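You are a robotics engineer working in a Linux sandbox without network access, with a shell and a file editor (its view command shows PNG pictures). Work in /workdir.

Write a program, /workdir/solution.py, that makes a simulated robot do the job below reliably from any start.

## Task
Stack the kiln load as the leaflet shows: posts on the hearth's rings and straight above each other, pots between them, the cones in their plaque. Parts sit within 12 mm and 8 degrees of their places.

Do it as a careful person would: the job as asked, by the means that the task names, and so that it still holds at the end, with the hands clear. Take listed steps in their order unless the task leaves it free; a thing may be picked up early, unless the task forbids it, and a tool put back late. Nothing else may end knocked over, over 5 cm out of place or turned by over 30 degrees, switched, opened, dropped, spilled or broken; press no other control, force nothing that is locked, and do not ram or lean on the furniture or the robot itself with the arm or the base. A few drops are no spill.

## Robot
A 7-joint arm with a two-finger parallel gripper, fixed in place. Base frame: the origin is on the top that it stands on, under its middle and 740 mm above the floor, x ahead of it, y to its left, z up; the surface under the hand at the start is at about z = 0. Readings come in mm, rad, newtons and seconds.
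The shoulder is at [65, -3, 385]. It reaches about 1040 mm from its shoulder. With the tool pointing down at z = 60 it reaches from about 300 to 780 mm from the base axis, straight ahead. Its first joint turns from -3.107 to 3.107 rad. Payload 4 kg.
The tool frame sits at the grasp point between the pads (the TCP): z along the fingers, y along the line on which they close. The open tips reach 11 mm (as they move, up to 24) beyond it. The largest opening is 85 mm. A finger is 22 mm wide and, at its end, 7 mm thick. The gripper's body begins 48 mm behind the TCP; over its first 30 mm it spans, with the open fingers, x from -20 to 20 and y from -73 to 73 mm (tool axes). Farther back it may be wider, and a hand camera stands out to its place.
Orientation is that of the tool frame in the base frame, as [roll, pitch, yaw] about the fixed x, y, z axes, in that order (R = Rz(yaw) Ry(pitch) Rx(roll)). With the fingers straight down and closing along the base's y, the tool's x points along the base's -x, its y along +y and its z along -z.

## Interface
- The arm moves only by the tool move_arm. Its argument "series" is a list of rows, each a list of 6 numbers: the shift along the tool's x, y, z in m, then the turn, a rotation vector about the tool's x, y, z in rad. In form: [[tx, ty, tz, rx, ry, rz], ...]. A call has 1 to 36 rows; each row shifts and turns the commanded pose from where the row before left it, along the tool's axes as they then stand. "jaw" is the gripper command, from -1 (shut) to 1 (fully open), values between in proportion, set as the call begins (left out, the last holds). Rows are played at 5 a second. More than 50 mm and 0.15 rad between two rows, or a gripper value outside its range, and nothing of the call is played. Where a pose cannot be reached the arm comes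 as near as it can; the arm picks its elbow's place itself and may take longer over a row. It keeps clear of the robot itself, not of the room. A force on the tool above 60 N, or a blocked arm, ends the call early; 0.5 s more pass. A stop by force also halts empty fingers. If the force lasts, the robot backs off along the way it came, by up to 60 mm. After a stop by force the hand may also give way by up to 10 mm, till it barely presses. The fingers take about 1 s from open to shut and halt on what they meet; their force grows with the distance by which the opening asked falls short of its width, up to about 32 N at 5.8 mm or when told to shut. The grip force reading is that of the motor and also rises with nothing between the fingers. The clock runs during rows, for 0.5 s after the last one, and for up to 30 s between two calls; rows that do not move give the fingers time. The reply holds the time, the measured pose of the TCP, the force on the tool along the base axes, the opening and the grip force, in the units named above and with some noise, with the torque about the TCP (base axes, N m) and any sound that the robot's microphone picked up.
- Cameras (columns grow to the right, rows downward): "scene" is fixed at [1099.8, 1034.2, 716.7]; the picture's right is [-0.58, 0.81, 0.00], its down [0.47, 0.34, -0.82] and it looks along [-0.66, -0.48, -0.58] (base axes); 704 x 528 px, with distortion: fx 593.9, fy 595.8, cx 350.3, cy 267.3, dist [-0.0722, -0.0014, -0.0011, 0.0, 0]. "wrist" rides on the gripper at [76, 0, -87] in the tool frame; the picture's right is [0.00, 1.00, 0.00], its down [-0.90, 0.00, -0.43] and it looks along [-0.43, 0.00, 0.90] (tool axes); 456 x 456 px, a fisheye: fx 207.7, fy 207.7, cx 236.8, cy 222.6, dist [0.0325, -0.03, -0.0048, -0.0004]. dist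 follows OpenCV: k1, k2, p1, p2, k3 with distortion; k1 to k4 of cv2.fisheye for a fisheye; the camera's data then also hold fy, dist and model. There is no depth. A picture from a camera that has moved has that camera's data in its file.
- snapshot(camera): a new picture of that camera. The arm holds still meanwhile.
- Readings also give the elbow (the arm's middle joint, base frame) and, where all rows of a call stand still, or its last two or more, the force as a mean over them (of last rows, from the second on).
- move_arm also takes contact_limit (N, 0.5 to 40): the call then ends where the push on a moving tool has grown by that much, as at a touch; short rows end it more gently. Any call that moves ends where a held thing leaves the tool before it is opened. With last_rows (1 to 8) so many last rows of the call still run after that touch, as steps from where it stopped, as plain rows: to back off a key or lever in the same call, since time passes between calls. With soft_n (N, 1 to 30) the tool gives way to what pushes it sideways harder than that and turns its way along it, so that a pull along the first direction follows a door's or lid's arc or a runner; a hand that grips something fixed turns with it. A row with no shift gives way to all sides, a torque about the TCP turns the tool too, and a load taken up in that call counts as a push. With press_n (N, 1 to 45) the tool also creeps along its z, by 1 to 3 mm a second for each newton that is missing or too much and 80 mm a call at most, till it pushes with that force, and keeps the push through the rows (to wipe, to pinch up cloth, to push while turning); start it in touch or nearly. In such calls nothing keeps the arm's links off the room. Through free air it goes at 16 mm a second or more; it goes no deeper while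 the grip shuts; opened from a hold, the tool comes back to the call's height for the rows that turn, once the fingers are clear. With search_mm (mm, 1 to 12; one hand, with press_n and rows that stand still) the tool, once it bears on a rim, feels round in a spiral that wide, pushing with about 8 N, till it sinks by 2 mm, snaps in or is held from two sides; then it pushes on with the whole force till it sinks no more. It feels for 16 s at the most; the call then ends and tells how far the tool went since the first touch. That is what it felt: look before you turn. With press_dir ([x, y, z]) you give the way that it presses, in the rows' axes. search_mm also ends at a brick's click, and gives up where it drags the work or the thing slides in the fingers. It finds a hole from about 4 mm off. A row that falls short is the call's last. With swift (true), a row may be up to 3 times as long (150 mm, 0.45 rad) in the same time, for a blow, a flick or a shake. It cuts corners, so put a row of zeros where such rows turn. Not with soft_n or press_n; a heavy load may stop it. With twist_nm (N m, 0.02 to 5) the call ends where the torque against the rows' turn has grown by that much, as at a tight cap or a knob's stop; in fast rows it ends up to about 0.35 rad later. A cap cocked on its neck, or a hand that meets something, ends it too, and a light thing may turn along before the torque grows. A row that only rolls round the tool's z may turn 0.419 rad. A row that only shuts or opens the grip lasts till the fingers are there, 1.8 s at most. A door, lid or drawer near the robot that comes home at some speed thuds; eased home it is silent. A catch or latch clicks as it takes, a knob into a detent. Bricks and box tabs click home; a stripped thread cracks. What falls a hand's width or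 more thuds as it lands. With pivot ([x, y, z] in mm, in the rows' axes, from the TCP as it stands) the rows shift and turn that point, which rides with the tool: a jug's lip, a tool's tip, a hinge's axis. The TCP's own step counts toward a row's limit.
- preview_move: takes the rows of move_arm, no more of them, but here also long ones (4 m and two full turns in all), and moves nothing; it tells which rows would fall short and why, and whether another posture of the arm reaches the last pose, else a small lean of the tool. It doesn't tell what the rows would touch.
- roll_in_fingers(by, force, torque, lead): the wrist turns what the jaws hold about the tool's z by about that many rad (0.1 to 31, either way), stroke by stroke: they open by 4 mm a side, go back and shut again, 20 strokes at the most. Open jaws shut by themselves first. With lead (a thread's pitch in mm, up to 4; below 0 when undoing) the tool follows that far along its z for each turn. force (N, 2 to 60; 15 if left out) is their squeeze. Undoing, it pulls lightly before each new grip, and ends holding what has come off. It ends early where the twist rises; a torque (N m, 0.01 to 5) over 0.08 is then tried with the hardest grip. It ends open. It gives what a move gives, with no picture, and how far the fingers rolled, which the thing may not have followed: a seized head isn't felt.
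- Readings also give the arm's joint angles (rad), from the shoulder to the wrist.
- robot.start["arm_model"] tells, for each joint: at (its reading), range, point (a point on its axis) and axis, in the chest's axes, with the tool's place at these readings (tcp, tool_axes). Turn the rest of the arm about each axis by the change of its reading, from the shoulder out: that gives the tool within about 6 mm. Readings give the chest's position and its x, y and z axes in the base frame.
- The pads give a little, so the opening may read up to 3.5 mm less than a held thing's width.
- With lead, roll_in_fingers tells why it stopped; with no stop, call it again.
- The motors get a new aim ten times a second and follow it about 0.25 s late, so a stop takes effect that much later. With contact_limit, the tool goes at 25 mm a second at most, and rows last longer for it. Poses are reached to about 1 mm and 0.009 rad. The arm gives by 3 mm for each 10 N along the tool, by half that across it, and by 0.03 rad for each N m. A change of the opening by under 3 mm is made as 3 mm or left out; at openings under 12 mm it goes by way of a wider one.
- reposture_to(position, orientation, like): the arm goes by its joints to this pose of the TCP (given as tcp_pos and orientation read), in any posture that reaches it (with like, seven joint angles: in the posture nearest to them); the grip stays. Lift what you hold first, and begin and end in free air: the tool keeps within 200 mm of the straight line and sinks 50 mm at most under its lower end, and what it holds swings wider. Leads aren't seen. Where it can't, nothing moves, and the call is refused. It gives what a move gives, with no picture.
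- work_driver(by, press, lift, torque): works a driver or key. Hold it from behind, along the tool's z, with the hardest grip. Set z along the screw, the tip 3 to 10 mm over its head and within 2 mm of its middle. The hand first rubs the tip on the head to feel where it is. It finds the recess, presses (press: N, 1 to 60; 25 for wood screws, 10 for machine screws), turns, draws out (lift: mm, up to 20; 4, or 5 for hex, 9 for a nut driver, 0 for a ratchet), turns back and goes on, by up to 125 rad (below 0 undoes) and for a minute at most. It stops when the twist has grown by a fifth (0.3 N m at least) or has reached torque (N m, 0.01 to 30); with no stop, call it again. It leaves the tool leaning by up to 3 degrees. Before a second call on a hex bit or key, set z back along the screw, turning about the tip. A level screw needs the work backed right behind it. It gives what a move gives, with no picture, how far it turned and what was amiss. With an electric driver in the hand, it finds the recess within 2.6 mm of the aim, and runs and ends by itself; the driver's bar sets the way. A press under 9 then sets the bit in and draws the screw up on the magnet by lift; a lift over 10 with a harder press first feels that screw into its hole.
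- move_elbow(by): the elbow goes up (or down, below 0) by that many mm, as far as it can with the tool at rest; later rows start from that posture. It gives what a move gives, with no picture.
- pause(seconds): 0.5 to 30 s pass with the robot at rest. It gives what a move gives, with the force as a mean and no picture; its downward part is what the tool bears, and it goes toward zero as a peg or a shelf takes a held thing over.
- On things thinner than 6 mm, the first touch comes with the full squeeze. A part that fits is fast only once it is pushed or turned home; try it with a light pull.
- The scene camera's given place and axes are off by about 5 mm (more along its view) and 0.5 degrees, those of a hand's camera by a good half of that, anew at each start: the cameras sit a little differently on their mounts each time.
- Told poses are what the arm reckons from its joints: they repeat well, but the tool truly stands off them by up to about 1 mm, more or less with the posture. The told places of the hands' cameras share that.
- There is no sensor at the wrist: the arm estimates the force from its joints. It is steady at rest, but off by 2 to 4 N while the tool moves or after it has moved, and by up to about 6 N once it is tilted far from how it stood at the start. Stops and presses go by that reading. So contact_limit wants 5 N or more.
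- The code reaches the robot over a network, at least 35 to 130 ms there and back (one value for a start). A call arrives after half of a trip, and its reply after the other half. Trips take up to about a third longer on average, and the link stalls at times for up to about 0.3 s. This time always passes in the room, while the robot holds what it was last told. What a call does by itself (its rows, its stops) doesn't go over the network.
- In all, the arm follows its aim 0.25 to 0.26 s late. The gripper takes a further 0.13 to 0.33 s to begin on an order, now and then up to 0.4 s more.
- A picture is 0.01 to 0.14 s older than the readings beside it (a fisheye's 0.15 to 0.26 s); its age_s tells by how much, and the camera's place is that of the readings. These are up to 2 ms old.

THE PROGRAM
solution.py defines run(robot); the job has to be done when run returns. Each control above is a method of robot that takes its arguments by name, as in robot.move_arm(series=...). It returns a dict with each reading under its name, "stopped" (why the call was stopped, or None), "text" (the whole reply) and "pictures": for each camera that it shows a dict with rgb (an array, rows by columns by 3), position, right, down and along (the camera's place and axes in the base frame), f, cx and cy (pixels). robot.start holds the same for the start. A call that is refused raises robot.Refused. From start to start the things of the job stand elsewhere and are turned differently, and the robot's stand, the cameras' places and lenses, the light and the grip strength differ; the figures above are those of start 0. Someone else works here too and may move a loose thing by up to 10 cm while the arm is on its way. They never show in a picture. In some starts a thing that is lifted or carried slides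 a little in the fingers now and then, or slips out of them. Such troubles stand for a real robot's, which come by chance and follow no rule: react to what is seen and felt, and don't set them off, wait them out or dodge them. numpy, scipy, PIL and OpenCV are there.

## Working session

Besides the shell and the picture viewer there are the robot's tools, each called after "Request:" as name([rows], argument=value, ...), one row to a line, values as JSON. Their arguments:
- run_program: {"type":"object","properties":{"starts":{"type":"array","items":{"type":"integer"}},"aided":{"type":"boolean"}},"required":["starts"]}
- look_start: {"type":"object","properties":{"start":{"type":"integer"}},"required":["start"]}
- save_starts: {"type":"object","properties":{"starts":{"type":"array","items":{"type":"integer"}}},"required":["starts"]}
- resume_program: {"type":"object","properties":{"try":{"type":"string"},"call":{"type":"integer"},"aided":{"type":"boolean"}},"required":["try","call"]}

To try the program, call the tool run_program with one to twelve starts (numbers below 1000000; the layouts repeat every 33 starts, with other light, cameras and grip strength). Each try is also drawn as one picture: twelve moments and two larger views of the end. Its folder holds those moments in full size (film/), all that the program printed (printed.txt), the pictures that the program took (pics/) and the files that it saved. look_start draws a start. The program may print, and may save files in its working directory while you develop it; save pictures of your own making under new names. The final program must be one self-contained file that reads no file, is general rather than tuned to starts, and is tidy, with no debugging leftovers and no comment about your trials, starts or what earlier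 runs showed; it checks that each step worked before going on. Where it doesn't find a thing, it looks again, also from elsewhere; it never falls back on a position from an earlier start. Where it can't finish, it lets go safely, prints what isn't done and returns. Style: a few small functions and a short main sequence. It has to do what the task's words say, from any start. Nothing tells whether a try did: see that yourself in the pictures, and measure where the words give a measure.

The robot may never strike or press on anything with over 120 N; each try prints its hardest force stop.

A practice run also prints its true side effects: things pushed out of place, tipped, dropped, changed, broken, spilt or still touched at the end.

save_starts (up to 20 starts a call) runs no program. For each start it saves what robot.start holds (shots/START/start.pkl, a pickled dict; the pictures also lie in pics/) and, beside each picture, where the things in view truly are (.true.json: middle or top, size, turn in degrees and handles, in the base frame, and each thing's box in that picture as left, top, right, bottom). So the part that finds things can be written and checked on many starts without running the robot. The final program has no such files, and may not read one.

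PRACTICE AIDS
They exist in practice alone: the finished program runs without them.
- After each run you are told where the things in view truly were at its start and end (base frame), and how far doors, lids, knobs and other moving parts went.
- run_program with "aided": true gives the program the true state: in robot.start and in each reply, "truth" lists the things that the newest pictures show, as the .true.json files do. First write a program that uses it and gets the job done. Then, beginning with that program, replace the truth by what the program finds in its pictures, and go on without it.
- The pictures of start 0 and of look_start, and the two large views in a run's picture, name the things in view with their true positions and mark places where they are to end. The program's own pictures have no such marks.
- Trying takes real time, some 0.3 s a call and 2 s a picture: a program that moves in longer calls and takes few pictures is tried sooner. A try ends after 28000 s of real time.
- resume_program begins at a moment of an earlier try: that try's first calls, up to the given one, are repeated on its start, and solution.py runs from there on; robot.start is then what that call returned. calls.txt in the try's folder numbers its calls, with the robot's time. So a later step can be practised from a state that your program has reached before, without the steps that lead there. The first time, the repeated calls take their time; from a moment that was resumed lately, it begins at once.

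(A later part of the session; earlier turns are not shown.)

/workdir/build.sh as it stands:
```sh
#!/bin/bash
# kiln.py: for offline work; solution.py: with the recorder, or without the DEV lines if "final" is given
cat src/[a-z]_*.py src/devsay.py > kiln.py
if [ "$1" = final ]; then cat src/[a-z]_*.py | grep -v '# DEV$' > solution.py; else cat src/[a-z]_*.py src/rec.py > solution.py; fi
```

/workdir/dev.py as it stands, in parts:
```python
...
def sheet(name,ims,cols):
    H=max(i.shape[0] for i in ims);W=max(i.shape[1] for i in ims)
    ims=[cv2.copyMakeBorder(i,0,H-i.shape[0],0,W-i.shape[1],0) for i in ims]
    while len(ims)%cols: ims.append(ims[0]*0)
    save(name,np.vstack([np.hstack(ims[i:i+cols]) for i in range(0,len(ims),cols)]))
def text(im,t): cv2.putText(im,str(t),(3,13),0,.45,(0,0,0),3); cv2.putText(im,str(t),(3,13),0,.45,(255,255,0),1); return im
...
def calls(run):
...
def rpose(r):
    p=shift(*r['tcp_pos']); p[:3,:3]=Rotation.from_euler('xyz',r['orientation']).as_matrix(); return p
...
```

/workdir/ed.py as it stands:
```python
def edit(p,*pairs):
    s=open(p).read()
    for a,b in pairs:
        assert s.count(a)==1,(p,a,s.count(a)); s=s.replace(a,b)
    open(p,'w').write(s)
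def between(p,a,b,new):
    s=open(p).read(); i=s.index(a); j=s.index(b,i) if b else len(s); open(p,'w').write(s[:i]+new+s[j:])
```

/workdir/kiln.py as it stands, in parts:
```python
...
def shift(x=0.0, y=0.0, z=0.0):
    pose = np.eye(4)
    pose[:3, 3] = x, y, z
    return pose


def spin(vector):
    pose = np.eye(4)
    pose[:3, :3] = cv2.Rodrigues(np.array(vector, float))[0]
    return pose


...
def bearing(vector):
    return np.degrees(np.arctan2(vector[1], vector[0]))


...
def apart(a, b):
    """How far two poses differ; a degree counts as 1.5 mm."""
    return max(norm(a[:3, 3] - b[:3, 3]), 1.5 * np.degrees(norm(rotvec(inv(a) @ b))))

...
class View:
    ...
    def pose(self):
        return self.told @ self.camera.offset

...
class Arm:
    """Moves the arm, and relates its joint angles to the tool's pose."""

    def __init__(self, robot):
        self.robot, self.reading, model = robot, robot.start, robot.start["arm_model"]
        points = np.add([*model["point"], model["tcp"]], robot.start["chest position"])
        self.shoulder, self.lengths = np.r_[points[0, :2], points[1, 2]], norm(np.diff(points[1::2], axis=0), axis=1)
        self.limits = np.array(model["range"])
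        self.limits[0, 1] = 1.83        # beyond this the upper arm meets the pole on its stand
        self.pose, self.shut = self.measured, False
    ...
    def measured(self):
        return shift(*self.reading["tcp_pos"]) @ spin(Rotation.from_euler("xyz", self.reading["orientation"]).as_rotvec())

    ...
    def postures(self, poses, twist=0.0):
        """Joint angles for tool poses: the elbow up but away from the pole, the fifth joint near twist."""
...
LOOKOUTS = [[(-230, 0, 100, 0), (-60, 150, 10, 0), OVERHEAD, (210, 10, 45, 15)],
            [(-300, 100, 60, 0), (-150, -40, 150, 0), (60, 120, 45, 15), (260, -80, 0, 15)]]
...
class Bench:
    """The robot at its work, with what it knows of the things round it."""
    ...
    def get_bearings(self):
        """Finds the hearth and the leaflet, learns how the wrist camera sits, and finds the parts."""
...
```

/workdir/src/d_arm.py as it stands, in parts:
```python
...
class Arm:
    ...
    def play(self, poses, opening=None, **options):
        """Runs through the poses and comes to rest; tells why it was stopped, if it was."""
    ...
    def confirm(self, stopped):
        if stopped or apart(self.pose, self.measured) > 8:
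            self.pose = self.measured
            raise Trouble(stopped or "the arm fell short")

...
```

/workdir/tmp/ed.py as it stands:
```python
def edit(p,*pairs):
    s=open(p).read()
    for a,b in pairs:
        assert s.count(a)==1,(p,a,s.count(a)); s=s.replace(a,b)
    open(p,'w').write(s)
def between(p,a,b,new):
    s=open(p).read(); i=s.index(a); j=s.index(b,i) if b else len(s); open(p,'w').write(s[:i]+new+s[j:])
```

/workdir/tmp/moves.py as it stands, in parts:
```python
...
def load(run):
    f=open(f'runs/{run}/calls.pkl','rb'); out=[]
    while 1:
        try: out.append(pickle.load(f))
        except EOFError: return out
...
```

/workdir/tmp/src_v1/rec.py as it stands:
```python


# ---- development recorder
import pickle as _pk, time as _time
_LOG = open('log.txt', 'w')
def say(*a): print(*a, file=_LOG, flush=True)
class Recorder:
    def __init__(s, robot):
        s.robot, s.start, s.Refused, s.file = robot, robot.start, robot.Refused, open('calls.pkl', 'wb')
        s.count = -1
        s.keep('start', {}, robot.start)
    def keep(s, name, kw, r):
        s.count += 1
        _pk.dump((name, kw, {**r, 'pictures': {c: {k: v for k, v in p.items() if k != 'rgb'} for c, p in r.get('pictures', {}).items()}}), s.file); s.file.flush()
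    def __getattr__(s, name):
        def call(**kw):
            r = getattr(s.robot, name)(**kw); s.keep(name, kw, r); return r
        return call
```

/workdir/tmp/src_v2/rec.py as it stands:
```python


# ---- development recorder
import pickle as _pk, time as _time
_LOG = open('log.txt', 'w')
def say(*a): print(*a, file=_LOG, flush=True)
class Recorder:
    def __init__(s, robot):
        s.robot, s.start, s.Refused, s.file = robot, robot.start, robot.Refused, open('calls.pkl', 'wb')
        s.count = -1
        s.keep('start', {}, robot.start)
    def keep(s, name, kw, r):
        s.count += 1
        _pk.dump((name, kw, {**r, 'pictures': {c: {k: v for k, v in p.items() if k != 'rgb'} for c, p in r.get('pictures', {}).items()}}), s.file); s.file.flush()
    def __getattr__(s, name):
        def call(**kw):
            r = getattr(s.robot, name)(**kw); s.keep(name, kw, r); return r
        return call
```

View /workdir/tmp/a.png

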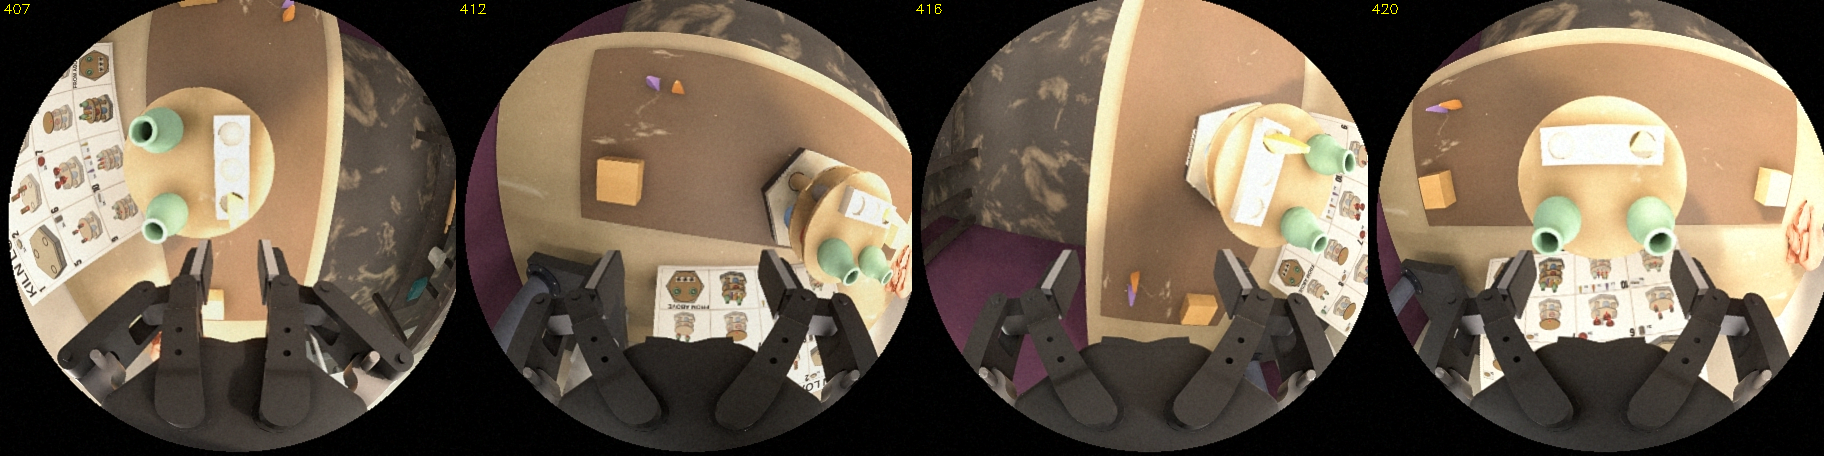

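```bash
cd /workdir; python - <<'EOF'
from ed import *
edit('src/d_arm.py',
 ('''        if stopped or apart(self.pose, self.measured) > 8:
''','''        """Raises Trouble unless the arm got there. Near full stretch it needs a moment to settle."""
        if not stopped and apart(self.pose, self.measured) > 3:
            stopped = self.play([self.pose] * 3)
        if stopped or apart(self.pose, self.measured) > 8:
'''))
EOF
./build.sh; grep -v guess runs/021_start129/log.txt | grep -B8 -A34 -E "TROUBLE" | cut -c1-170; python - <<'EOF'
from dev import *
cs=calls('021_start129'); ims=[]
for i,(n,kw,r) in enumerate(cs):
    if n=='snapshot' and 288<i<325: ims.append(text(r['pictures']['wrist']['rgb'].copy(),i))
sheet('a',[cv2.resize(i,(380,380)) for i in ims[:8]],4)
EOF
```

```text
STEP vase [494.29 371.87 164.  ] 0 2 2
   options 365 [19, 19, 19]
   from vase [750.06 594.64  12.  ] to [494.29 371.87 164.  ] tilt 45 45 width 25
   picture 292 t 556.0
   refit vase [0.19 0.04 0.  ] 0.0 [0.95 0.58 1.  ] [750.25 594.69  12.  ]
   picture 295 t 559.0
   refit vase [ 0.09 -0.13  0.  ] 0.0 [0.92 0.53 1.  ] [750.34 594.56  12.  ]
   grip 25.2 20.2 [0.1, -0.3, 0.9] [ 0.22 -0.34 -0.38]
TROUBLE stopped in row 5: the held thing left the tool; the commanded pose is now the measured one 298
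   picture 303 t 573.8
   picture 307 t 580.9
   picture 311 t 588.6
   picture 315 t 593.3
   refit shelf [-0.11  0.25  0.  ] 0.0 [0.8  0.54 2.94] [449.27 396.95 156.  ]
   found vase [823.55 538.51  43.  ] 0 0.92
   found vase [748.71 591.93  43.  ] 0 0.92
   found yellow cone [ 65.58 538.51  42.  ] 0 0.69
   found orange cone [174.82 538.81  42.  ] 0 0.71
   found purple cone [103.69 552.95  42.  ] 0 0.75
   found plaque [285.03 564.25  20.  ] 0 0.79
STEP vase [494.29 371.87 164.  ] 0 2 2
   options 365 [19, 19, 19]
   from vase [748.71 591.93  12.  ] to [494.29 371.87 164.  ] tilt 45 45 width 25
   picture 319 t 604.0
   refit vase [0.34 0.47 0.  ] 0.0 [0.94 0.56 1.  ] [749.04 592.4   12.  ]
   picture 322 t 606.9
   refit vase [-0.05 -0.71  0.  ] 0.0 [0.95 0.53 1.  ] [749.   591.69  12.  ]
   grip 25.2 19.8 [0.1, -0.1, 0.8] [-0.62 -0.01 -0.51]
   lifted 25.2 [-0.41, -0.03, -0.21]
   touch [-0.12  0.28  0.12] [0.3, 0.0, 0.4] True 25.2
   picture 333 t 630.7
   refit vase [-0.68  1.56  0.  ] 0.0 [0.94 0.47 1.  ] [493.61 373.43 164.  ]
STEP vase [405.29 371.87 164.  ] 0 1 1
   options 153 [40, 40, 41]
   from vase [823.55 538.51  12.  ] to [405.29 371.87 164.  ] tilt 45 45 width 25
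   picture 337 t 641.3
   refit vase [0.72 0.21 0.  ] 0.0 [0.91 0.57 1.  ] [824.28 538.72  12.  ]
   picture 340 t 644.3
   refit vase [ 0.16 -1.24  0.  ] 0.0 [0.96 0.61 1.  ] [824.44 537.48  12.  ]
   grip 26.0 19.6 [0.3, -0.6, 2.4] [ 0.26  0.02 -0.34]
   lifted 26.0 [0.97, -0.55, 0.95]
   touch [0.07 0.43 1.22] [-1.1, 0.5, 1.6] True 25.5
   picture 354 t 674.8
```

View /workdir/tmp/a.png

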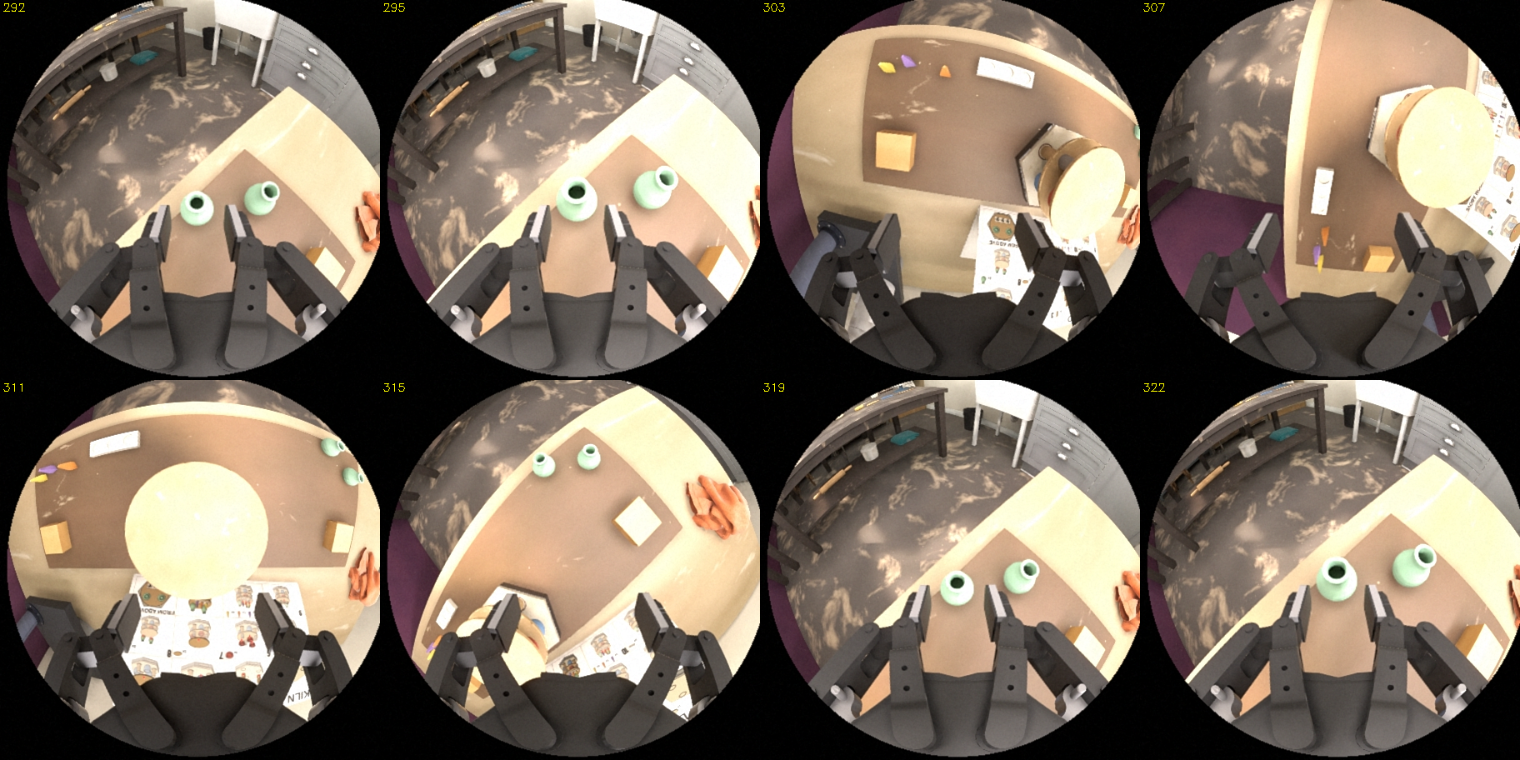

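```bash
cd /workdir; cat > tmp/startup.py <<'EOF'
import sys,warnings; warnings.filterwarnings('ignore')
from dev import *
import kiln
class Fake:
    class Refused(Exception): pass
    count=0
    def __init__(s,start): s.start=start; s.r=dict(start); s.pose=rpose(start); s.t=0
    def reply(s,q):
        s.r={**s.r,'tcp_pos':s.pose[:3,3],'orientation':Rotation.from_matrix(s.pose[:3,:3]).as_euler('xyz'),'joint angles':q,'stopped':None}; return s.r
    def move_arm(s,series,jaw=None,**k):
        for r in series: s.pose=s.pose@shift(*np.array(r[:3])*1000)@spin(r[3:])
        return s.reply(s.arm.postures(s.pose[None],s.r['joint angles'][4])[0])
    def reposture_to(s,position,orientation,like):
        s.t+=.8+np.abs(np.array(like)-s.r['joint angles']).max()/.35
        s.pose=rpose({'tcp_pos':position,'orientation':orientation}); return s.reply(like)
    def snapshot(s,camera): return s.start
class Done(Exception): pass
for n in sys.argv[1:]:
    f=Fake(lib.load(int(n))); b=Bench(f); f.arm=b.arm; sv=b.survey; res=[]
    kiln.say=lambda *a: res.append(np.round([max(a[1]),np.sort(a[1])[-2],a[2]],2)) if 'board' in a[0] else 0
    def survey(l): res.append(len(sv(l))); res.append(round(f.t)); res.append(len(sv(LOOKOUTS[1]))); raise Done
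    b.survey=survey
    try: b.get_bearings()
    except Done: print(n,b.hearth.pose[:2,3].round(),round(bearing(b.hearth.pose[:3,0])),*res,flush=True)
    except Trouble as t: print(n,'TROUBLE',t,res)
EOF
export OMP_NUM_THREADS=1; python tmp/startup.py 0 $(seq 2 26) > tmp/o1.txt 2>&1 & python tmp/startup.py $(seq 27 32) 34 $(seq 1000 1019) > tmp/o2.txt 2>&1; wait; cat tmp/o1.txt tmp/o2.txt | paste - - 
```

```text
0 [454. 396.] 0 [0.63 0.15 0.83] 4 26 4	2 [449. 397.] 0 [0.74 0.12 0.88] 4 26 4
3 [356. 405.] 0 [0.68 0.14 0.91] 4 23 4	4 [449. 308.] 0 [0.67 0.13 0.89] 4 25 4
5 [455. 399.] 0 [0.64 0.18 0.91] 4 28 4	6 [449. 407.] 0 [0.68 0.18 0.88] 4 29 4
7 [453. 399.] 0 [0.75 0.1  0.9 ] 4 25 4	8 [465. 397.] 0 [0.62 0.15 0.86] 4 27 4
9 [444. 400.] 0 [0.7  0.22 0.86] 4 25 4	10 [445. 397.] 0 [0.7  0.12 0.89] 4 25 4
11 [448. 387.] 0 [0.62 0.13 0.89] 4 25 4	12 [447. 386.] 0 [0.6  0.11 0.89] 4 25 4
13 [403. 405.] 0 [0.68 0.18 0.9 ] 4 26 4	14 [416. 408.] 0 [0.61 0.18 0.75] 4 26 4
15 [ 522. -104.] -45 [0.61 0.06 0.85] 4 28 4	16 [460. 397.] 0 [0.7  0.16 0.87] 4 24 4
17 [470. 403.] 0 [0.58 0.14 0.91] 4 25 4	18 [451. 403.] 0 [0.65 0.12 0.89] 4 26 4
19 [436. 389.] 0 [0.64 0.14 0.86] 4 25 4	20 [444. 388.] -1 [0.68 0.13 0.87] 4 27 4
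21 [455. 400.] 0 [0.65 0.17 0.88] 4 25 4	22 [454. 388.] -1 [0.63 0.1  0.74] 4 26 4
23 [452. 399.] 0 [0.71 0.13 0.85] 4 25 4	24 [450. 399.] 0 [0.67 0.06 0.87] 4 27 4
25 [444. 392.] 0 [0.67 0.18 0.85] 4 25 4	26 [454. 397.] 1 [0.61 0.08 0.91] 4 26 4
27 [394. 387.] 0 [0.64 0.21 0.9 ] 4 27 4	28 [449. 395.] 0 [0.69 0.15 0.88] 4 27 4
29 [448. 300.] 0 [0.69 0.1  0.92] 4 26 4	30 [458. 399.] 0 [0.74 0.21 0.92] 4 27 4
31 [401. 351.] 0 [0.69 0.18 0.89] 4 28 4	32 [451. 315.] 1 [0.71 0.14 0.92] 4 25 4
34 [457. 403.] 0 [0.62 0.08 0.9 ] 4 26 4	1000 [457. 395.] 0 [0.64 0.1  0.86] 4 24 4
1001 [446. 400.] 0 [0.61 0.16 0.87] 4 30 4	1002 [451. 392.] 0 [0.57 0.12 0.85] 4 27 4
1003 [400. 389.] 0 [0.58 0.1  0.85] 4 28 4	1004 [404. 395.] 0 [0.65 0.24 0.91] 4 27 4
1005 [ 519. -104.] -45 [0.63 0.16 0.86] 4 28 4	1006 [460. 394.] 0 [0.65 0.17 0.87] 4 26 4
1007 [460. 401.] 0 [0.59 0.11 0.85] 4 26 4	1008 [449. 396.] 0 [0.61 0.14 0.84] 4 24 4
1009 [453. 406.] 0 [0.67 0.09 0.89] 4 24 4	1010 [443. 417.] 0 [0.64 0.13 0.9 ] 4 25 4
1011 [448. 405.] 0 [0.75 0.22 0.87] 4 24 4	1012 [454. 397.] 0 [0.68 0.11 0.87] 4 28 4
1013 [443. 404.] 0 [0.67 0.09 0.91] 4 25 4	1014 [444. 403.] -1 [0.74 0.11 0.88] 4 28 4
1015 [451. 395.] 0 [0.67 0.12 0.91] 4 27 4	1016 [458. 400.] 0 [0.67 0.17 0.84] 4 24 4
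1017 [412. 407.] 0 [0.73 0.22 0.89] 4 24 4	1018 [444. 409.] 0 [0.69 0.14 0.9 ] 4 24 4
1019 [443. 301.] 0 [0.63 0.07 0.89] 4 26 4	
```

```bash
cd /workdir; ./build.sh; python -c "import solution"; rm -f log.txt
```

```text
(no output)
```

Request:
run_program(starts=[130,131,112,102,114,128,115,1008,1012,1017,1019,1005])

```text
start 130: the program ran to its end; ended at 862 s after 469 calls; force stops 0; side effects: none; picture: runs/022_start130/film.png
truly, at the start (base frame, mm): tall kiln post middle [548.0, 275.0, 42.0], turned -180.0 degrees; sake cup middle [673.0, 200.0, 23.0], turned -89.0 degrees; tall kiln post middle [548.0, 350.0, 42.0], turned -180.0 degrees; sake cup middle [613.0, 357.0, 35.0], turned -180.0 degrees; tall kiln post middle [542.0, 407.0, 42.0], turned 81.0 degrees; sake cup middle [613.0, 439.0, 35.0], turned -180.0 degrees; round kiln shelf middle [750.0, 330.0, 56.0], turned -180.0 degrees; short kiln post middle [252.0, 275.0, 32.0], turned 180.0 degrees; sauce dish middle [187.0, 275.0, 26.0], turned -180.0 degrees; short kiln post middle [252.0, 350.0, 32.0], turned 180.0 degrees; sauce dish middle [397.0, 525.0, 26.0], turned -104.0 degrees; short kiln post middle [252.0, 425.0, 32.0], turned -180.0 degrees; sauce dish middle [181.0, 348.0, 26.0], turned 141.0 degrees; round kiln shelf middle [50.0, 330.0, 56.0], turned -180.0 degrees; bud vase middle [757.0, 547.0, 43.0], turned 117.0 degrees; bud vase middle [629.0, 508.0, 43.0], turned 168.0 degrees
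truly, at the end (base frame, mm): tall kiln post middle [458.0, 383.0, 78.0], turned -165.0 degrees; sake cup middle [356.0, 324.0, 71.0], turned -59.0 degrees; tall kiln post middle [343.0, 382.0, 78.0], turned -165.0 degrees; sake cup middle [400.0, 403.0, 71.0], turned -165.0 degrees; round kiln shelf middle [403.0, 350.0, 112.0], turned 102.0 degrees; short kiln post middle [345.0, 385.0, 136.0], turned 165.0 degrees; sauce dish middle [354.0, 325.0, 130.0], turned 67.0 degrees; round kiln shelf middle [403.0, 350.0, 160.0], turned 5.0 degrees; bud vase middle [355.0, 324.0, 195.0], turned -152.0 degrees; bud vase middle [445.0, 322.0, 195.0], turned 152.0 degrees; cone plaque middle [400.0, 394.0, 172.0], turned 180.0 degrees; yellow witness cone middle [436.0, 397.0, 204.0], turned -180.0 degrees; orange witness cone middle [401.0, 398.0, 204.0], turned 180.0 degrees; purple witness cone middle [364.0, 398.0, 204.0], turned -180.0 degrees; kiln hearth middle [400.0, 350.0, 30.0], turned -180.0 degrees; kiln ware board middle [400.0, 400.0, 26.0], turned -180.0 degrees
Looking again: the cup is not where it was.
Looking again: the arm fell short.
The kiln load is stacked.

start 131: the program ran to its end; ended at 779 s after 406 calls; force stops 0; side effects: none; picture: runs/022_start131/film.png
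truly, at the start (base frame, mm): tall kiln post middle [598.0, 225.0, 42.0], turned -180.0 degrees; sake cup middle [663.0, 225.0, 35.0], turned -180.0 degrees; tall kiln post middle [598.0, 300.0, 42.0], turned -180.0 degrees; sake cup middle [654.0, 291.0, 35.0], turned 75.0 degrees; tall kiln post middle [598.0, 375.0, 42.0], turned -180.0 degrees; sake cup middle [663.0, 389.0, 35.0], turned -180.0 degrees; round kiln shelf middle [800.0, 280.0, 56.0], turned -180.0 degrees; short kiln post middle [302.0, 225.0, 32.0], turned -180.0 degrees; sauce dish middle [237.0, 225.0, 26.0], turned -180.0 degrees; short kiln post middle [302.0, 300.0, 32.0], turned 180.0 degrees; sauce dish middle [219.0, 334.0, 26.0], turned 89.0 degrees; short kiln post middle [302.0, 375.0, 32.0], turned -180.0 degrees; sauce dish middle [404.0, 528.0, 20.0], turned 28.0 degrees; round kiln shelf middle [100.0, 280.0, 56.0], turned -180.0 degrees; bud vase middle [542.0, 497.0, 43.0], turned 54.0 degrees; bud vase middle [825.0, 440.0, 43.0], turned -180.0 degrees
truly, at the end (base frame, mm): tall kiln post middle [393.0, 335.0, 78.0], turned -165.0 degrees; sake cup middle [404.0, 276.0, 71.0], turned 75.0 degrees; round kiln shelf middle [450.0, 302.0, 112.0], turned -159.0 degrees; short kiln post middle [394.0, 334.0, 136.0], turned 165.0 degrees; sauce dish middle [405.0, 279.0, 130.0], turned 60.0 degrees; round kiln shelf middle [449.0, 305.0, 160.0], turned 17.0 degrees; bud vase middle [494.0, 274.0, 195.0], turned 39.0 degrees; bud vase middle [404.0, 277.0, 195.0], turned -105.0 degrees; cone plaque middle [451.0, 344.0, 172.0], turned 180.0 degrees; yellow witness cone middle [486.0, 348.0, 204.0], turned -180.0 degrees; orange witness cone middle [450.0, 348.0, 204.0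], turned 179.0 degrees; purple witness cone middle [415.0, 348.0, 204.0], turned 180.0 degrees; kiln hearth middle [450.0, 300.0, 30.0], turned -180.0 degrees; kiln ware board middle [450.0, 350.0, 26.0], turned -180.0 degrees; kiln leaflet middle [480.0, 15.0, 133.0], turned 166.0 degrees
The kiln load is stacked.

start 112: the program ran to its end; ended at 766 s after 407 calls; force stops 0; side effects: none; picture: runs/022_start112/film.png
truly, at the start (base frame, mm): tall kiln post middle [548.0, 325.0, 42.0], turned -180.0 degrees; sake cup middle [613.0, 325.0, 35.0], turned 180.0 degrees; tall kiln post middle [536.0, 391.0, 42.0], turned -62.0 degrees; sake cup middle [621.0, 411.0, 35.0], turned -102.0 degrees; tall kiln post middle [548.0, 475.0, 42.0], turned -180.0 degrees; sake cup middle [616.0, 518.0, 35.0], turned -87.0 degrees; round kiln shelf middle [750.0, 380.0, 56.0], turned -180.0 degrees; short kiln post middle [242.0, 344.0, 32.0], turned 97.0 degrees; sauce dish middle [170.0, 318.0, 26.0], turned 42.0 degrees; short kiln post middle [252.0, 400.0, 32.0], turned 180.0 degrees; sauce dish middle [187.0, 407.0, 26.0], turned -180.0 degrees; short kiln post middle [252.0, 475.0, 32.0], turned 180.0 degrees; sauce dish middle [187.0, 489.0, 26.0], turned -180.0 degrees; round kiln shelf middle [50.0, 380.0, 56.0], turned -180.0 degrees; bud vase middle [606.0, 583.0, 43.0], turned 164.0 degrees; bud vase middle [756.0, 609.0, 43.0], turned -95.0 degrees
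truly, at the end (base frame, mm): sake cup middle [354.0, 373.0, 71.0], turned -165.0 degrees; tall kiln post middle [342.0, 434.0, 78.0], turned -47.0 degrees; round kiln shelf middle [398.0, 398.0, 112.0], turned 89.0 degrees; short kiln post middle [341.0, 434.0, 136.0], turned 82.0 degrees; sauce dish middle [353.0, 374.0, 130.0], turned 150.0 degrees; round kiln shelf middle [396.0, 402.0, 160.0], turned 18.0 degrees; bud vase middle [444.0, 373.0, 195.0], turned 179.0 degrees; bud vase middle [353.0, 374.0, 195.0], turned -4.0 degrees; cone plaque middle [398.0, 444.0, 172.0], turned -180.0 degrees; yellow witness cone middle [433.0, 448.0, 204.0], turned -180.0 degrees; orange witness cone middle [397.0, 447.0, 204.0], turned -180.0 degrees; purple witness cone middle [361.0, 447.0, 204.0], turned 180.0 degrees; kiln hearth middle [400.0, 400.0, 30.0], turned -180.0 degrees; kiln ware board middle [400.0, 450.0, 26.0], turned 180.0 degrees; kiln leaflet middle [458.0, 112.0, 133.0], turned -165.0 degrees
The kiln load is stacked.

start 102: the program ran to its end; ended at 731 s after 407 calls; force stops 0; side effects: none; picture: runs/022_start102/film.png
truly, at the start (base frame, mm): tall kiln post middle [498.0, 325.0, 42.0], turned -180.0 degrees; sake cup middle [563.0, 325.0, 35.0], turned 180.0 degrees; tall kiln post middle [498.0, 400.0, 42.0], turned -180.0 degrees; sake cup middle [567.0, 468.0, 35.0], turned -13.0 degrees; tall kiln post middle [498.0, 475.0, 42.0], turned -180.0 degrees; sake cup middle [628.0, 250.0, 23.0], turned 175.0 degrees; round kiln shelf middle [700.0, 380.0, 56.0], turned -180.0 degrees; short kiln post middle [202.0, 325.0, 32.0], turned 180.0 degrees; sauce dish middle [111.0, 326.0, 26.0], turned 93.0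 degrees; short kiln post middle [202.0, 400.0, 32.0], turned 180.0 degrees; sauce dish middle [137.0, 407.0, 26.0], turned -180.0 degrees; short kiln post middle [202.0, 475.0, 32.0], turned -180.0 degrees; sauce dish middle [282.0, 590.0, 26.0], turned -83.0 degrees; round kiln shelf middle [0.0, 380.0, 56.0], turned -180.0 degrees; bud vase middle [569.0, 600.0, 43.0], turned -134.0 degrees; bud vase middle [725.0, 561.0, 43.0], turned -36.0 degrees
truly, at the end (base frame, mm): sake cup middle [305.0, 375.0, 71.0], turned -165.0 degrees; tall kiln post middle [293.0, 434.0, 78.0], turned -165.0 degrees; sake cup middle [350.0, 454.0, 71.0], turned -13.0 degrees; round kiln shelf middle [352.0, 400.0, 112.0], turned 98.0 degrees; short kiln post middle [294.0, 435.0, 136.0], turned 150.0 degrees; sauce dish middle [305.0, 376.0, 130.0], turned 150.0 degrees; round kiln shelf middle [352.0, 401.0, 160.0], turned 5.0 degrees; bud vase middle [396.0, 374.0, 195.0], turned -104.0 degrees; bud vase middle [306.0, 374.0, 195.0], turned 23.0 degrees; cone plaque middle [350.0, 445.0, 172.0], turned -180.0 degrees; yellow witness cone middle [383.0, 445.0, 204.0], turned -60.0 degrees; orange witness cone middle [349.0, 449.0, 204.0], turned -180.0 degrees; purple witness cone middle [314.0, 449.0, 204.0], turned -180.0 degrees; kiln hearth middle [350.0, 400.0, 30.0], turned -180.0 degrees; kiln ware board middle [350.0, 450.0, 26.0], turned -180.0 degrees; kiln leaflet middle [345.0, 126.0, 133.0], turned 172.0 degrees
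The kiln load is stacked.

start 114: the program ran to its end; ended at 855 s after 464 calls; force stops 0; side effects: none; picture: runs/022_start114/film.png
truly, at the start (base frame, mm): tall kiln post middle [582.0, -264.0, 42.0], turned 135.0 degrees; sake cup middle [618.0, -309.0, 35.0], turned 17.0 degrees; tall kiln post middle [635.0, -210.0, 42.0], turned 135.0 degrees; sake cup middle [686.0, -251.0, 35.0], turned 135.0 degrees; tall kiln post middle [702.0, -144.0, 42.0], turned -96.0 degrees; sake cup middle [744.0, -193.0, 35.0], turned 135.0 degrees; round kiln shelf middle [764.0, -367.0, 56.0], turned 135.0 degrees; short kiln post middle [373.0, -54.0, 32.0], turned 135.0 degrees; sauce dish middle [374.0, 43.0, 26.0], turned 12.0 degrees; short kiln post middle [426.0, -1.0, 32.0], turned 135.0 degrees; sauce dish middle [389.0, 306.0, 26.0], turned 135.0 degrees; short kiln post middle [479.0, 52.0, 32.0], turned 135.0 degrees; sauce dish middle [443.0, 108.0, 26.0], turned 135.0 degrees; round kiln shelf middle [269.0, 127.0, 56.0], turned 135.0 degrees; bud vase middle [810.0, -121.0, 43.0], turned 37.0 degrees; bud vase middle [897.0, -232.0, 43.0], turned 42.0 degrees
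truly, at the end (base frame, mm): tall kiln post middle [513.0, -41.0, 78.0], turned 153.0 degrees; sake cup middle [567.0, -68.0, 71.0], turned 32.0 degrees; sake cup middle [479.0, -92.0, 71.0], turned 135.0 degrees; tall kiln post middle [595.0, -123.0, 78.0], turned -97.0 degrees; sake cup middle [543.0, -156.0, 71.0], turned 105.0 degrees; round kiln shelf middle [531.0, -106.0, 112.0], turned 105.0 degrees; short kiln post middle [512.0, -43.0, 136.0], turned 120.0 degrees; sauce dish middle [544.0, -157.0, 130.0], turned 12.0 degrees; short kiln post middle [595.0, -122.0, 136.0], turned 122.0 degrees; sauce dish middle [567.0, -68.0, 130.0], turned 75.0 degrees; sauce dish middle [479.0, -92.0, 130.0], turned 104.0 degrees; round kiln shelf middle [528.0, -102.0, 160.0], turned -30.0 degrees; bud vase middle [542.0, -156.0, 195.0], turned 26.0 degrees; bud vase middle [479.0, -94.0, 195.0], turned -33.0 degrees; cone plaque middle [561.0, -76.0, 172.0], turned 135.0 degrees; yellow witness cone middle [589.0, -100.0, 204.0], turned 135.0 degrees
Looking again: the short post is not where it was.
Looking again: stopped in row 4: the held thing left the tool; the commanded pose is now the measured one.
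The kiln load is stacked.

start 128: the program ran to its end; ended at 813 s after 435 calls; force stops 0; side effects: none; picture: runs/022_start128/film.png
truly, at the start (base frame, mm): tall kiln post middle [598.0, 225.0, 42.0], turned -180.0 degrees; sake cup middle [663.0, 225.0, 35.0], turned 180.0 degrees; tall kiln post middle [598.0, 300.0, 42.0], turned -180.0 degrees; sake cup middle [662.0, 291.0, 35.0], turned -11.0 degrees; tall kiln post middle [598.0, 375.0, 42.0], turned -180.0 degrees; sake cup middle [663.0, 389.0, 35.0], turned -180.0 degrees; round kiln shelf middle [800.0, 280.0, 56.0], turned -180.0 degrees; short kiln post middle [302.0, 225.0, 32.0], turned 180.0 degrees; sauce dish middle [213.0, 203.0, 26.0], turned 156.0 degrees; short kiln post middle [302.0, 300.0, 32.0], turned 180.0 degrees; sauce dish middle [214.0, 309.0, 26.0], turned -22.0 degrees; short kiln post middle [302.0, 375.0, 32.0], turned -180.0 degrees; sauce dish middle [237.0, 389.0, 26.0], turned -180.0 degrees; round kiln shelf middle [100.0, 280.0, 56.0], turned -180.0 degrees; bud vase middle [838.0, 450.0, 43.0], turned 84.0 degrees; bud vase middle [696.0, 513.0, 43.0], turned 138.0 degrees
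truly, at the end (base frame, mm): tall kiln post middle [393.0, 335.0, 78.0], turned -165.0 degrees; sake cup middle [405.0, 275.0, 71.0], turned -11.0 degrees; round kiln shelf middle [451.0, 302.0, 112.0], turned -159.0 degrees; short kiln post middle [393.0, 335.0, 136.0], turned 165.0 degrees; sauce dish middle [404.0, 277.0, 130.0], turned -82.0 degrees; round kiln shelf middle [451.0, 301.0, 160.0], turned 14.0 degrees; bud vase middle [406.0, 274.0, 195.0], turned 161.0 degrees; bud vase middle [496.0, 273.0, 195.0], turned 154.0 degrees; cone plaque middle [450.0, 345.0, 172.0], turned 0.0 degrees; yellow witness cone middle [485.0, 349.0, 204.0], turned 180.0 degrees; orange witness cone middle [449.0, 349.0, 204.0], turned -180.0 degrees; purple witness cone middle [413.0, 350.0, 204.0], turned -179.0 degrees; kiln hearth middle [450.0, 300.0, 30.0], turned 180.0 degrees; kiln ware board middle [450.0, 350.0, 26.0], turned 180.0 degrees; kiln leaflet middle [479.0, 38.0, 133.0], turned -175.0 degrees
The kiln load is stacked.

start 115: the program ran to its end; ended at 803 s after 416 calls; force stops 0; side effects: none; picture: runs/022_start115/film.png
truly, at the start (base frame, mm): tall kiln post middle [594.0, 342.0, 42.0], turned -134.0 degrees; sake cup middle [663.0, 325.0, 35.0], turned 180.0 degrees; tall kiln post middle [598.0, 400.0, 42.0], turned 180.0 degrees; sake cup middle [663.0, 407.0, 35.0], turned 180.0 degrees; tall kiln post middle [598.0, 475.0, 42.0], turned 180.0 degrees; sake cup middle [663.0, 489.0, 35.0], turned 180.0 degrees; round kiln shelf middle [800.0, 380.0, 56.0], turned 180.0 degrees; short kiln post middle [302.0, 325.0, 32.0], turned 180.0 degrees; sauce dish middle [181.0, 274.0, 21.0], turned -174.0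 degrees; short kiln post middle [302.0, 400.0, 32.0], turned 180.0 degrees; sauce dish middle [234.0, 493.0, 26.0], turned -1.0 degrees; short kiln post middle [289.0, 494.0, 32.0], turned 33.0 degrees; sauce dish middle [121.0, 609.0, 26.0], turned 2.0 degrees; round kiln shelf middle [100.0, 380.0, 56.0], turned 180.0 degrees; bud vase middle [665.0, 583.0, 43.0], turned -120.0 degrees; bud vase middle [532.0, 584.0, 43.0], turned 12.0 degrees
truly, at the end (base frame, mm): sake cup middle [405.0, 374.0, 71.0], turned 120.0 degrees; tall kiln post middle [394.0, 434.0, 78.0], turned -179.0 degrees; round kiln shelf middle [447.0, 401.0, 112.0], turned -163.0 degrees; short kiln post middle [394.0, 435.0, 136.0], turned 165.0 degrees; sauce dish middle [406.0, 375.0, 130.0], turned -28.0 degrees; round kiln shelf middle [450.0, 401.0, 160.0], turned 21.0 degrees; bud vase middle [406.0, 374.0, 195.0], turned -75.0 degrees; bud vase middle [496.0, 373.0, 195.0], turned -3.0 degrees; cone plaque middle [450.0, 443.0, 172.0], turned 180.0 degrees; yellow witness cone middle [486.0, 446.0, 204.0], turned 180.0 degrees; orange witness cone middle [451.0, 447.0, 204.0], turned 180.0 degrees; purple witness cone middle [415.0, 447.0, 204.0], turned -180.0 degrees; kiln hearth middle [450.0, 400.0, 30.0], turned -180.0 degrees; kiln ware board middle [450.0, 450.0, 26.0], turned -180.0 degrees; kiln leaflet middle [495.0, 157.0, 133.0], turned -177.0 degrees
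The kiln load is stacked.

start 1008: the program ran to its end; ended at 827 s after 441 calls; force stops 0; side effects: none; picture: runs/022_start1008/film.png
truly, at the start (base frame, mm): tall kiln post middle [602.0, 313.0, 42.0], turned 65.0 degrees; sake cup middle [663.0, 325.0, 35.0], turned -180.0 degrees; tall kiln post middle [598.0, 400.0, 42.0], turned -180.0 degrees; sake cup middle [663.0, 407.0, 35.0], turned -180.0 degrees; tall kiln post middle [598.0, 475.0, 42.0], turned -180.0 degrees; sake cup middle [663.0, 489.0, 35.0], turned -180.0 degrees; round kiln shelf middle [800.0, 380.0, 56.0], turned -180.0 degrees; short kiln post middle [302.0, 325.0, 32.0], turned 180.0 degrees; sauce dish middle [205.0, 294.0, 26.0], turned -81.0 degrees; short kiln post middle [302.0, 400.0, 32.0], turned 180.0 degrees; sauce dish middle [237.0, 407.0, 26.0], turned -180.0 degrees; short kiln post middle [302.0, 475.0, 32.0], turned -180.0 degrees; sauce dish middle [74.0, 629.0, 20.0], turned 55.0 degrees; round kiln shelf middle [100.0, 380.0, 56.0], turned -180.0 degrees; bud vase middle [838.0, 565.0, 43.0], turned -33.0 degrees; bud vase middle [673.0, 578.0, 43.0], turned -172.0 degrees
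truly, at the end (base frame, mm): sake cup middle [450.0, 453.0, 71.0], turned -165.0 degrees; sake cup middle [404.0, 374.0, 71.0], turned 120.0 degrees; tall kiln post middle [392.0, 434.0, 78.0], turned 180.0 degrees; round kiln shelf middle [454.0, 398.0, 112.0], turned 101.0 degrees; short kiln post middle [392.0, 434.0, 136.0], turned 150.0 degrees; sauce dish middle [403.0, 376.0, 130.0], turned 83.0 degrees; round kiln shelf middle [451.0, 400.0, 160.0], turned 24.0 degrees; bud vase middle [404.0, 375.0, 195.0], turned 57.0 degrees; bud vase middle [494.0, 373.0, 195.0], turned -172.0 degrees; cone plaque middle [451.0, 444.0, 172.0], turned 180.0 degrees; yellow witness cone middle [486.0, 448.0, 204.0], turned 180.0 degrees; orange witness cone middle [450.0, 448.0, 204.0], turned 180.0 degrees; purple witness cone middle [415.0, 448.0, 204.0], turned -180.0 degrees; kiln hearth middle [450.0, 400.0, 30.0], turned -180.0 degrees; kiln ware board middle [450.0, 450.0, 26.0], turned 180.0 degrees; kiln leaflet middle [431.0, 115.0, 133.0], turned -176.0 degrees
Looking again: the plaque is not where it was.
The kiln load is stacked.

start 1012: the program ran to its end; ended at 753 s after 411 calls; force stops 0; side effects: none; picture: runs/022_start1012/film.png
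truly, at the start (base frame, mm): tall kiln post middle [598.0, 325.0, 42.0], turned -180.0 degrees; sake cup middle [663.0, 325.0, 35.0], turned 180.0 degrees; tall kiln post middle [598.0, 400.0, 42.0], turned -180.0 degrees; sake cup middle [663.0, 407.0, 35.0], turned -180.0 degrees; tall kiln post middle [598.0, 475.0, 42.0], turned -180.0 degrees; sake cup middle [692.0, 512.0, 35.0], turned 97.0 degrees; round kiln shelf middle [800.0, 380.0, 56.0], turned -180.0 degrees; short kiln post middle [302.0, 325.0, 32.0], turned 180.0 degrees; sauce dish middle [218.0, 294.0, 26.0], turned 3.0 degrees; short kiln post middle [302.0, 400.0, 32.0], turned 180.0 degrees; sauce dish middle [330.0, 629.0, 20.0], turned 172.0 degrees; short kiln post middle [302.0, 475.0, 32.0], turned -180.0 degrees; sauce dish middle [414.0, 596.0, 26.0], turned -22.0 degrees; round kiln shelf middle [100.0, 380.0, 56.0], turned -180.0 degrees; bud vase middle [688.0, 590.0, 43.0], turned 165.0 degrees; bud vase middle [751.0, 583.0, 43.0], turned -93.0 degrees
truly, at the end (base frame, mm): sake cup middle [405.0, 375.0, 71.0], turned 120.0 degrees; tall kiln post middle [392.0, 434.0, 78.0], turned -165.0 degrees; round kiln shelf middle [448.0, 400.0, 112.0], turned 104.0 degrees; short kiln post middle [393.0, 435.0, 136.0], turned 165.0 degrees; sauce dish middle [404.0, 376.0, 130.0], turned -157.0 degrees; round kiln shelf middle [449.0, 402.0, 160.0], turned 21.0 degrees; bud vase middle [495.0, 373.0, 195.0], turned 180.0 degrees; bud vase middle [405.0, 375.0, 195.0], turned -33.0 degrees; cone plaque middle [450.0, 445.0, 172.0], turned 180.0 degrees; yellow witness cone middle [485.0, 449.0, 204.0], turned 180.0 degrees; orange witness cone middle [450.0, 449.0, 204.0],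 turned -180.0 degrees; purple witness cone middle [415.0, 449.0, 204.0], turned -180.0 degrees; kiln hearth middle [450.0, 400.0, 30.0], turned -180.0 degrees; kiln ware board middle [450.0, 450.0, 26.0], turned 180.0 degrees; kiln leaflet middle [381.0, 128.0, 133.0], turned 172.0 degrees
The kiln load is stacked.

start 1017: the program ran to its end; ended at 3 s after 3 calls; force stops 0; side effects: none; picture: runs/022_start1017/film.png
truly, at the start (base frame, mm): tall kiln post middle [548.0, 325.0, 42.0], turned -180.0 degrees; sake cup middle [613.0, 325.0, 35.0], turned 180.0 degrees; tall kiln post middle [548.0, 400.0, 42.0], turned -180.0 degrees; sake cup middle [613.0, 407.0, 35.0], turned -180.0 degrees; tall kiln post middle [548.0, 475.0, 42.0], turned -180.0 degrees; sake cup middle [613.0, 489.0, 35.0], turned -180.0 degrees; round kiln shelf middle [750.0, 380.0, 56.0], turned -180.0 degrees; short kiln post middle [252.0, 325.0, 32.0], turned 180.0 degrees; sauce dish middle [187.0, 325.0, 26.0], turned -180.0 degrees; short kiln post middle [252.0, 400.0, 32.0], turned 180.0 degrees; sauce dish middle [159.0, 460.0, 26.0], turned -59.0 degrees; short kiln post middle [252.0, 475.0, 32.0], turned -180.0 degrees; sauce dish middle [422.0, 575.0, 26.0], turned 147.0 degrees; round kiln shelf middle [50.0, 380.0, 56.0], turned -180.0 degrees; bud vase middle [535.0, 603.0, 43.0], turned 29.0 degrees; bud vase middle [723.0, 595.0, 43.0], turned -118.0 degrees
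truly, at the end (base frame, mm): tall kiln post middle [548.0, 325.0, 42.0], turned -180.0 degrees; sake cup middle [613.0, 325.0, 35.0], turned 180.0 degrees; tall kiln post middle [548.0, 400.0, 42.0], turned -180.0 degrees; sake cup middle [613.0, 407.0, 35.0], turned -180.0 degrees; tall kiln post middle [548.0, 475.0, 42.0], turned -180.0 degrees; sake cup middle [613.0, 489.0, 35.0], turned -180.0 degrees; round kiln shelf middle [750.0, 380.0, 56.0], turned -180.0 degrees; short kiln post middle [252.0, 325.0, 32.0], turned 180.0 degrees; sauce dish middle [187.0, 325.0, 26.0], turned -180.0 degrees; short kiln post middle [252.0, 400.0, 32.0], turned 180.0 degrees; sauce dish middle [159.0, 460.0, 26.0], turned -59.0 degrees; short kiln post middle [252.0, 475.0, 32.0], turned -180.0 degrees; sauce dish middle [422.0, 575.0, 26.0], turned 147.0 degrees; round kiln shelf middle [50.0, 380.0, 56.0], turned -180.0 degrees; bud vase middle [535.0, 603.0, 43.0], turned 29.0 degrees; bud vase middle [723.0, 595.0, 43.0], turned -118.0 degrees
Not begun: stopped in row 2: the arm was blocked (arm near the robot's body); the commanded pose is now the measured one.

start 1019: the program ran to its end; ended at 757 s after 404 calls; force stops 0; side effects: none; picture: runs/022_start1019/film.png
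truly, at the start (base frame, mm): tall kiln post middle [598.0, 225.0, 42.0], turned -180.0 degrees; sake cup middle [663.0, 225.0, 35.0], turned 180.0 degrees; tall kiln post middle [598.0, 300.0, 42.0], turned -180.0 degrees; sake cup middle [662.0, 291.0, 35.0], turned -11.0 degrees; tall kiln post middle [598.0, 375.0, 42.0], turned -180.0 degrees; sake cup middle [663.0, 389.0, 35.0], turned -180.0 degrees; round kiln shelf middle [800.0, 280.0, 56.0], turned -180.0 degrees; short kiln post middle [302.0, 225.0, 32.0], turned 180.0 degrees; sauce dish middle [213.0, 203.0, 26.0], turned 156.0 degrees; short kiln post middle [302.0, 300.0, 32.0], turned 180.0 degrees; sauce dish middle [214.0, 309.0, 26.0], turned -22.0 degrees; short kiln post middle [302.0, 375.0, 32.0], turned -180.0 degrees; sauce dish middle [237.0, 389.0, 26.0], turned -180.0 degrees; round kiln shelf middle [100.0, 280.0, 56.0], turned -180.0 degrees; bud vase middle [838.0, 450.0, 43.0], turned 84.0 degrees; bud vase middle [696.0, 513.0, 43.0], turned 138.0 degrees
truly, at the end (base frame, mm): tall kiln post middle [508.0, 335.0, 78.0], turned -165.0 degrees; sake cup middle [405.0, 277.0, 71.0], turned -165.0 degrees; tall kiln post middle [393.0, 335.0, 78.0], turned -165.0 degrees; sake cup middle [450.0, 354.0, 71.0], turned -165.0 degrees; round kiln shelf middle [450.0, 302.0, 112.0], turned -159.0 degrees; short kiln post middle [394.0, 336.0, 136.0], turned 165.0 degrees; sauce dish middle [406.0, 281.0, 130.0], turned -82.0 degrees; round kiln shelf middle [450.0, 307.0, 160.0], turned 14.0 degrees; bud vase middle [405.0, 275.0, 195.0], turned 159.0 degrees; bud vase middle [495.0, 275.0, 195.0], turned 153.0 degrees; cone plaque middle [450.0, 346.0, 172.0], turned 0.0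 degrees; yellow witness cone middle [488.0, 346.0, 204.0], turned 60.0 degrees; orange witness cone middle [450.0, 349.0, 204.0], turned 180.0 degrees; purple witness cone middle [415.0, 349.0, 204.0], turned 180.0 degrees; kiln hearth middle [450.0, 300.0, 30.0], turned -180.0 degrees; kiln ware board middle [450.0, 350.0, 26.0], turned 180.0 degrees
The kiln load is stacked.

start 1005: the program ran to its end; ended at 765 s after 411 calls; force stops 0; side effects: none; picture: runs/022_start1005/film.png
truly, at the start (base frame, mm): tall kiln post middle [582.0, -264.0, 42.0], turned 135.0 degrees; sake cup middle [618.0, -309.0, 35.0], turned 17.0 degrees; tall kiln post middle [635.0, -210.0, 42.0], turned 135.0 degrees; sake cup middle [686.0, -251.0, 35.0], turned 135.0 degrees; tall kiln post middle [702.0, -144.0, 42.0], turned -96.0 degrees; sake cup middle [744.0, -193.0, 35.0], turned 135.0 degrees; round kiln shelf middle [764.0, -367.0, 56.0], turned 135.0 degrees; short kiln post middle [373.0, -54.0, 32.0], turned 135.0 degrees; sauce dish middle [374.0, 43.0, 26.0], turned 12.0 degrees; short kiln post middle [426.0, -1.0, 32.0], turned 135.0 degrees; sauce dish middle [389.0, 306.0, 26.0], turned 135.0 degrees; short kiln post middle [479.0, 52.0, 32.0], turned 135.0 degrees; sauce dish middle [443.0, 108.0, 26.0], turned 135.0 degrees; round kiln shelf middle [269.0, 127.0, 56.0], turned 135.0 degrees; bud vase middle [810.0, -121.0, 43.0], turned 37.0 degrees; bud vase middle [897.0, -232.0, 43.0], turned 42.0 degrees
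truly, at the end (base frame, mm): tall kiln post middle [514.0, -41.0, 78.0], turned 150.0 degrees; sake cup middle [480.0, -92.0, 71.0], turned 135.0 degrees; tall kiln post middle [596.0, -123.0, 78.0], turned -97.0 degrees; round kiln shelf middle [532.0, -106.0, 112.0], turned 105.0 degrees; short kiln post middle [514.0, -42.0, 136.0], turned 120.0 degrees; sauce dish middle [480.0, -92.0, 130.0], turned 105.0 degrees; round kiln shelf middle [531.0, -104.0, 160.0], turned -33.0 degrees; bud vase middle [543.0, -156.0, 195.0], turned 22.0 degrees; bud vase middle [480.0, -93.0, 195.0], turned 117.0 degrees; cone plaque middle [562.0, -76.0, 172.0], turned -45.0 degrees; yellow witness cone middle [590.0, -100.0, 204.0], turned 134.0 degrees; orange witness cone middle [560.0, -76.0, 204.0], turned -105.0 degrees; purple witness cone middle [540.0, -49.0, 204.0], turned 135.0 degrees; kiln hearth middle [530.0, -106.0, 30.0], turned 135.0 degrees; kiln ware board middle [566.0, -70.0, 26.0], turned 135.0 degrees; kiln leaflet middle [361.0, -285.0, 133.0], turned 134.0 degrees
The kiln load is stacked.
```

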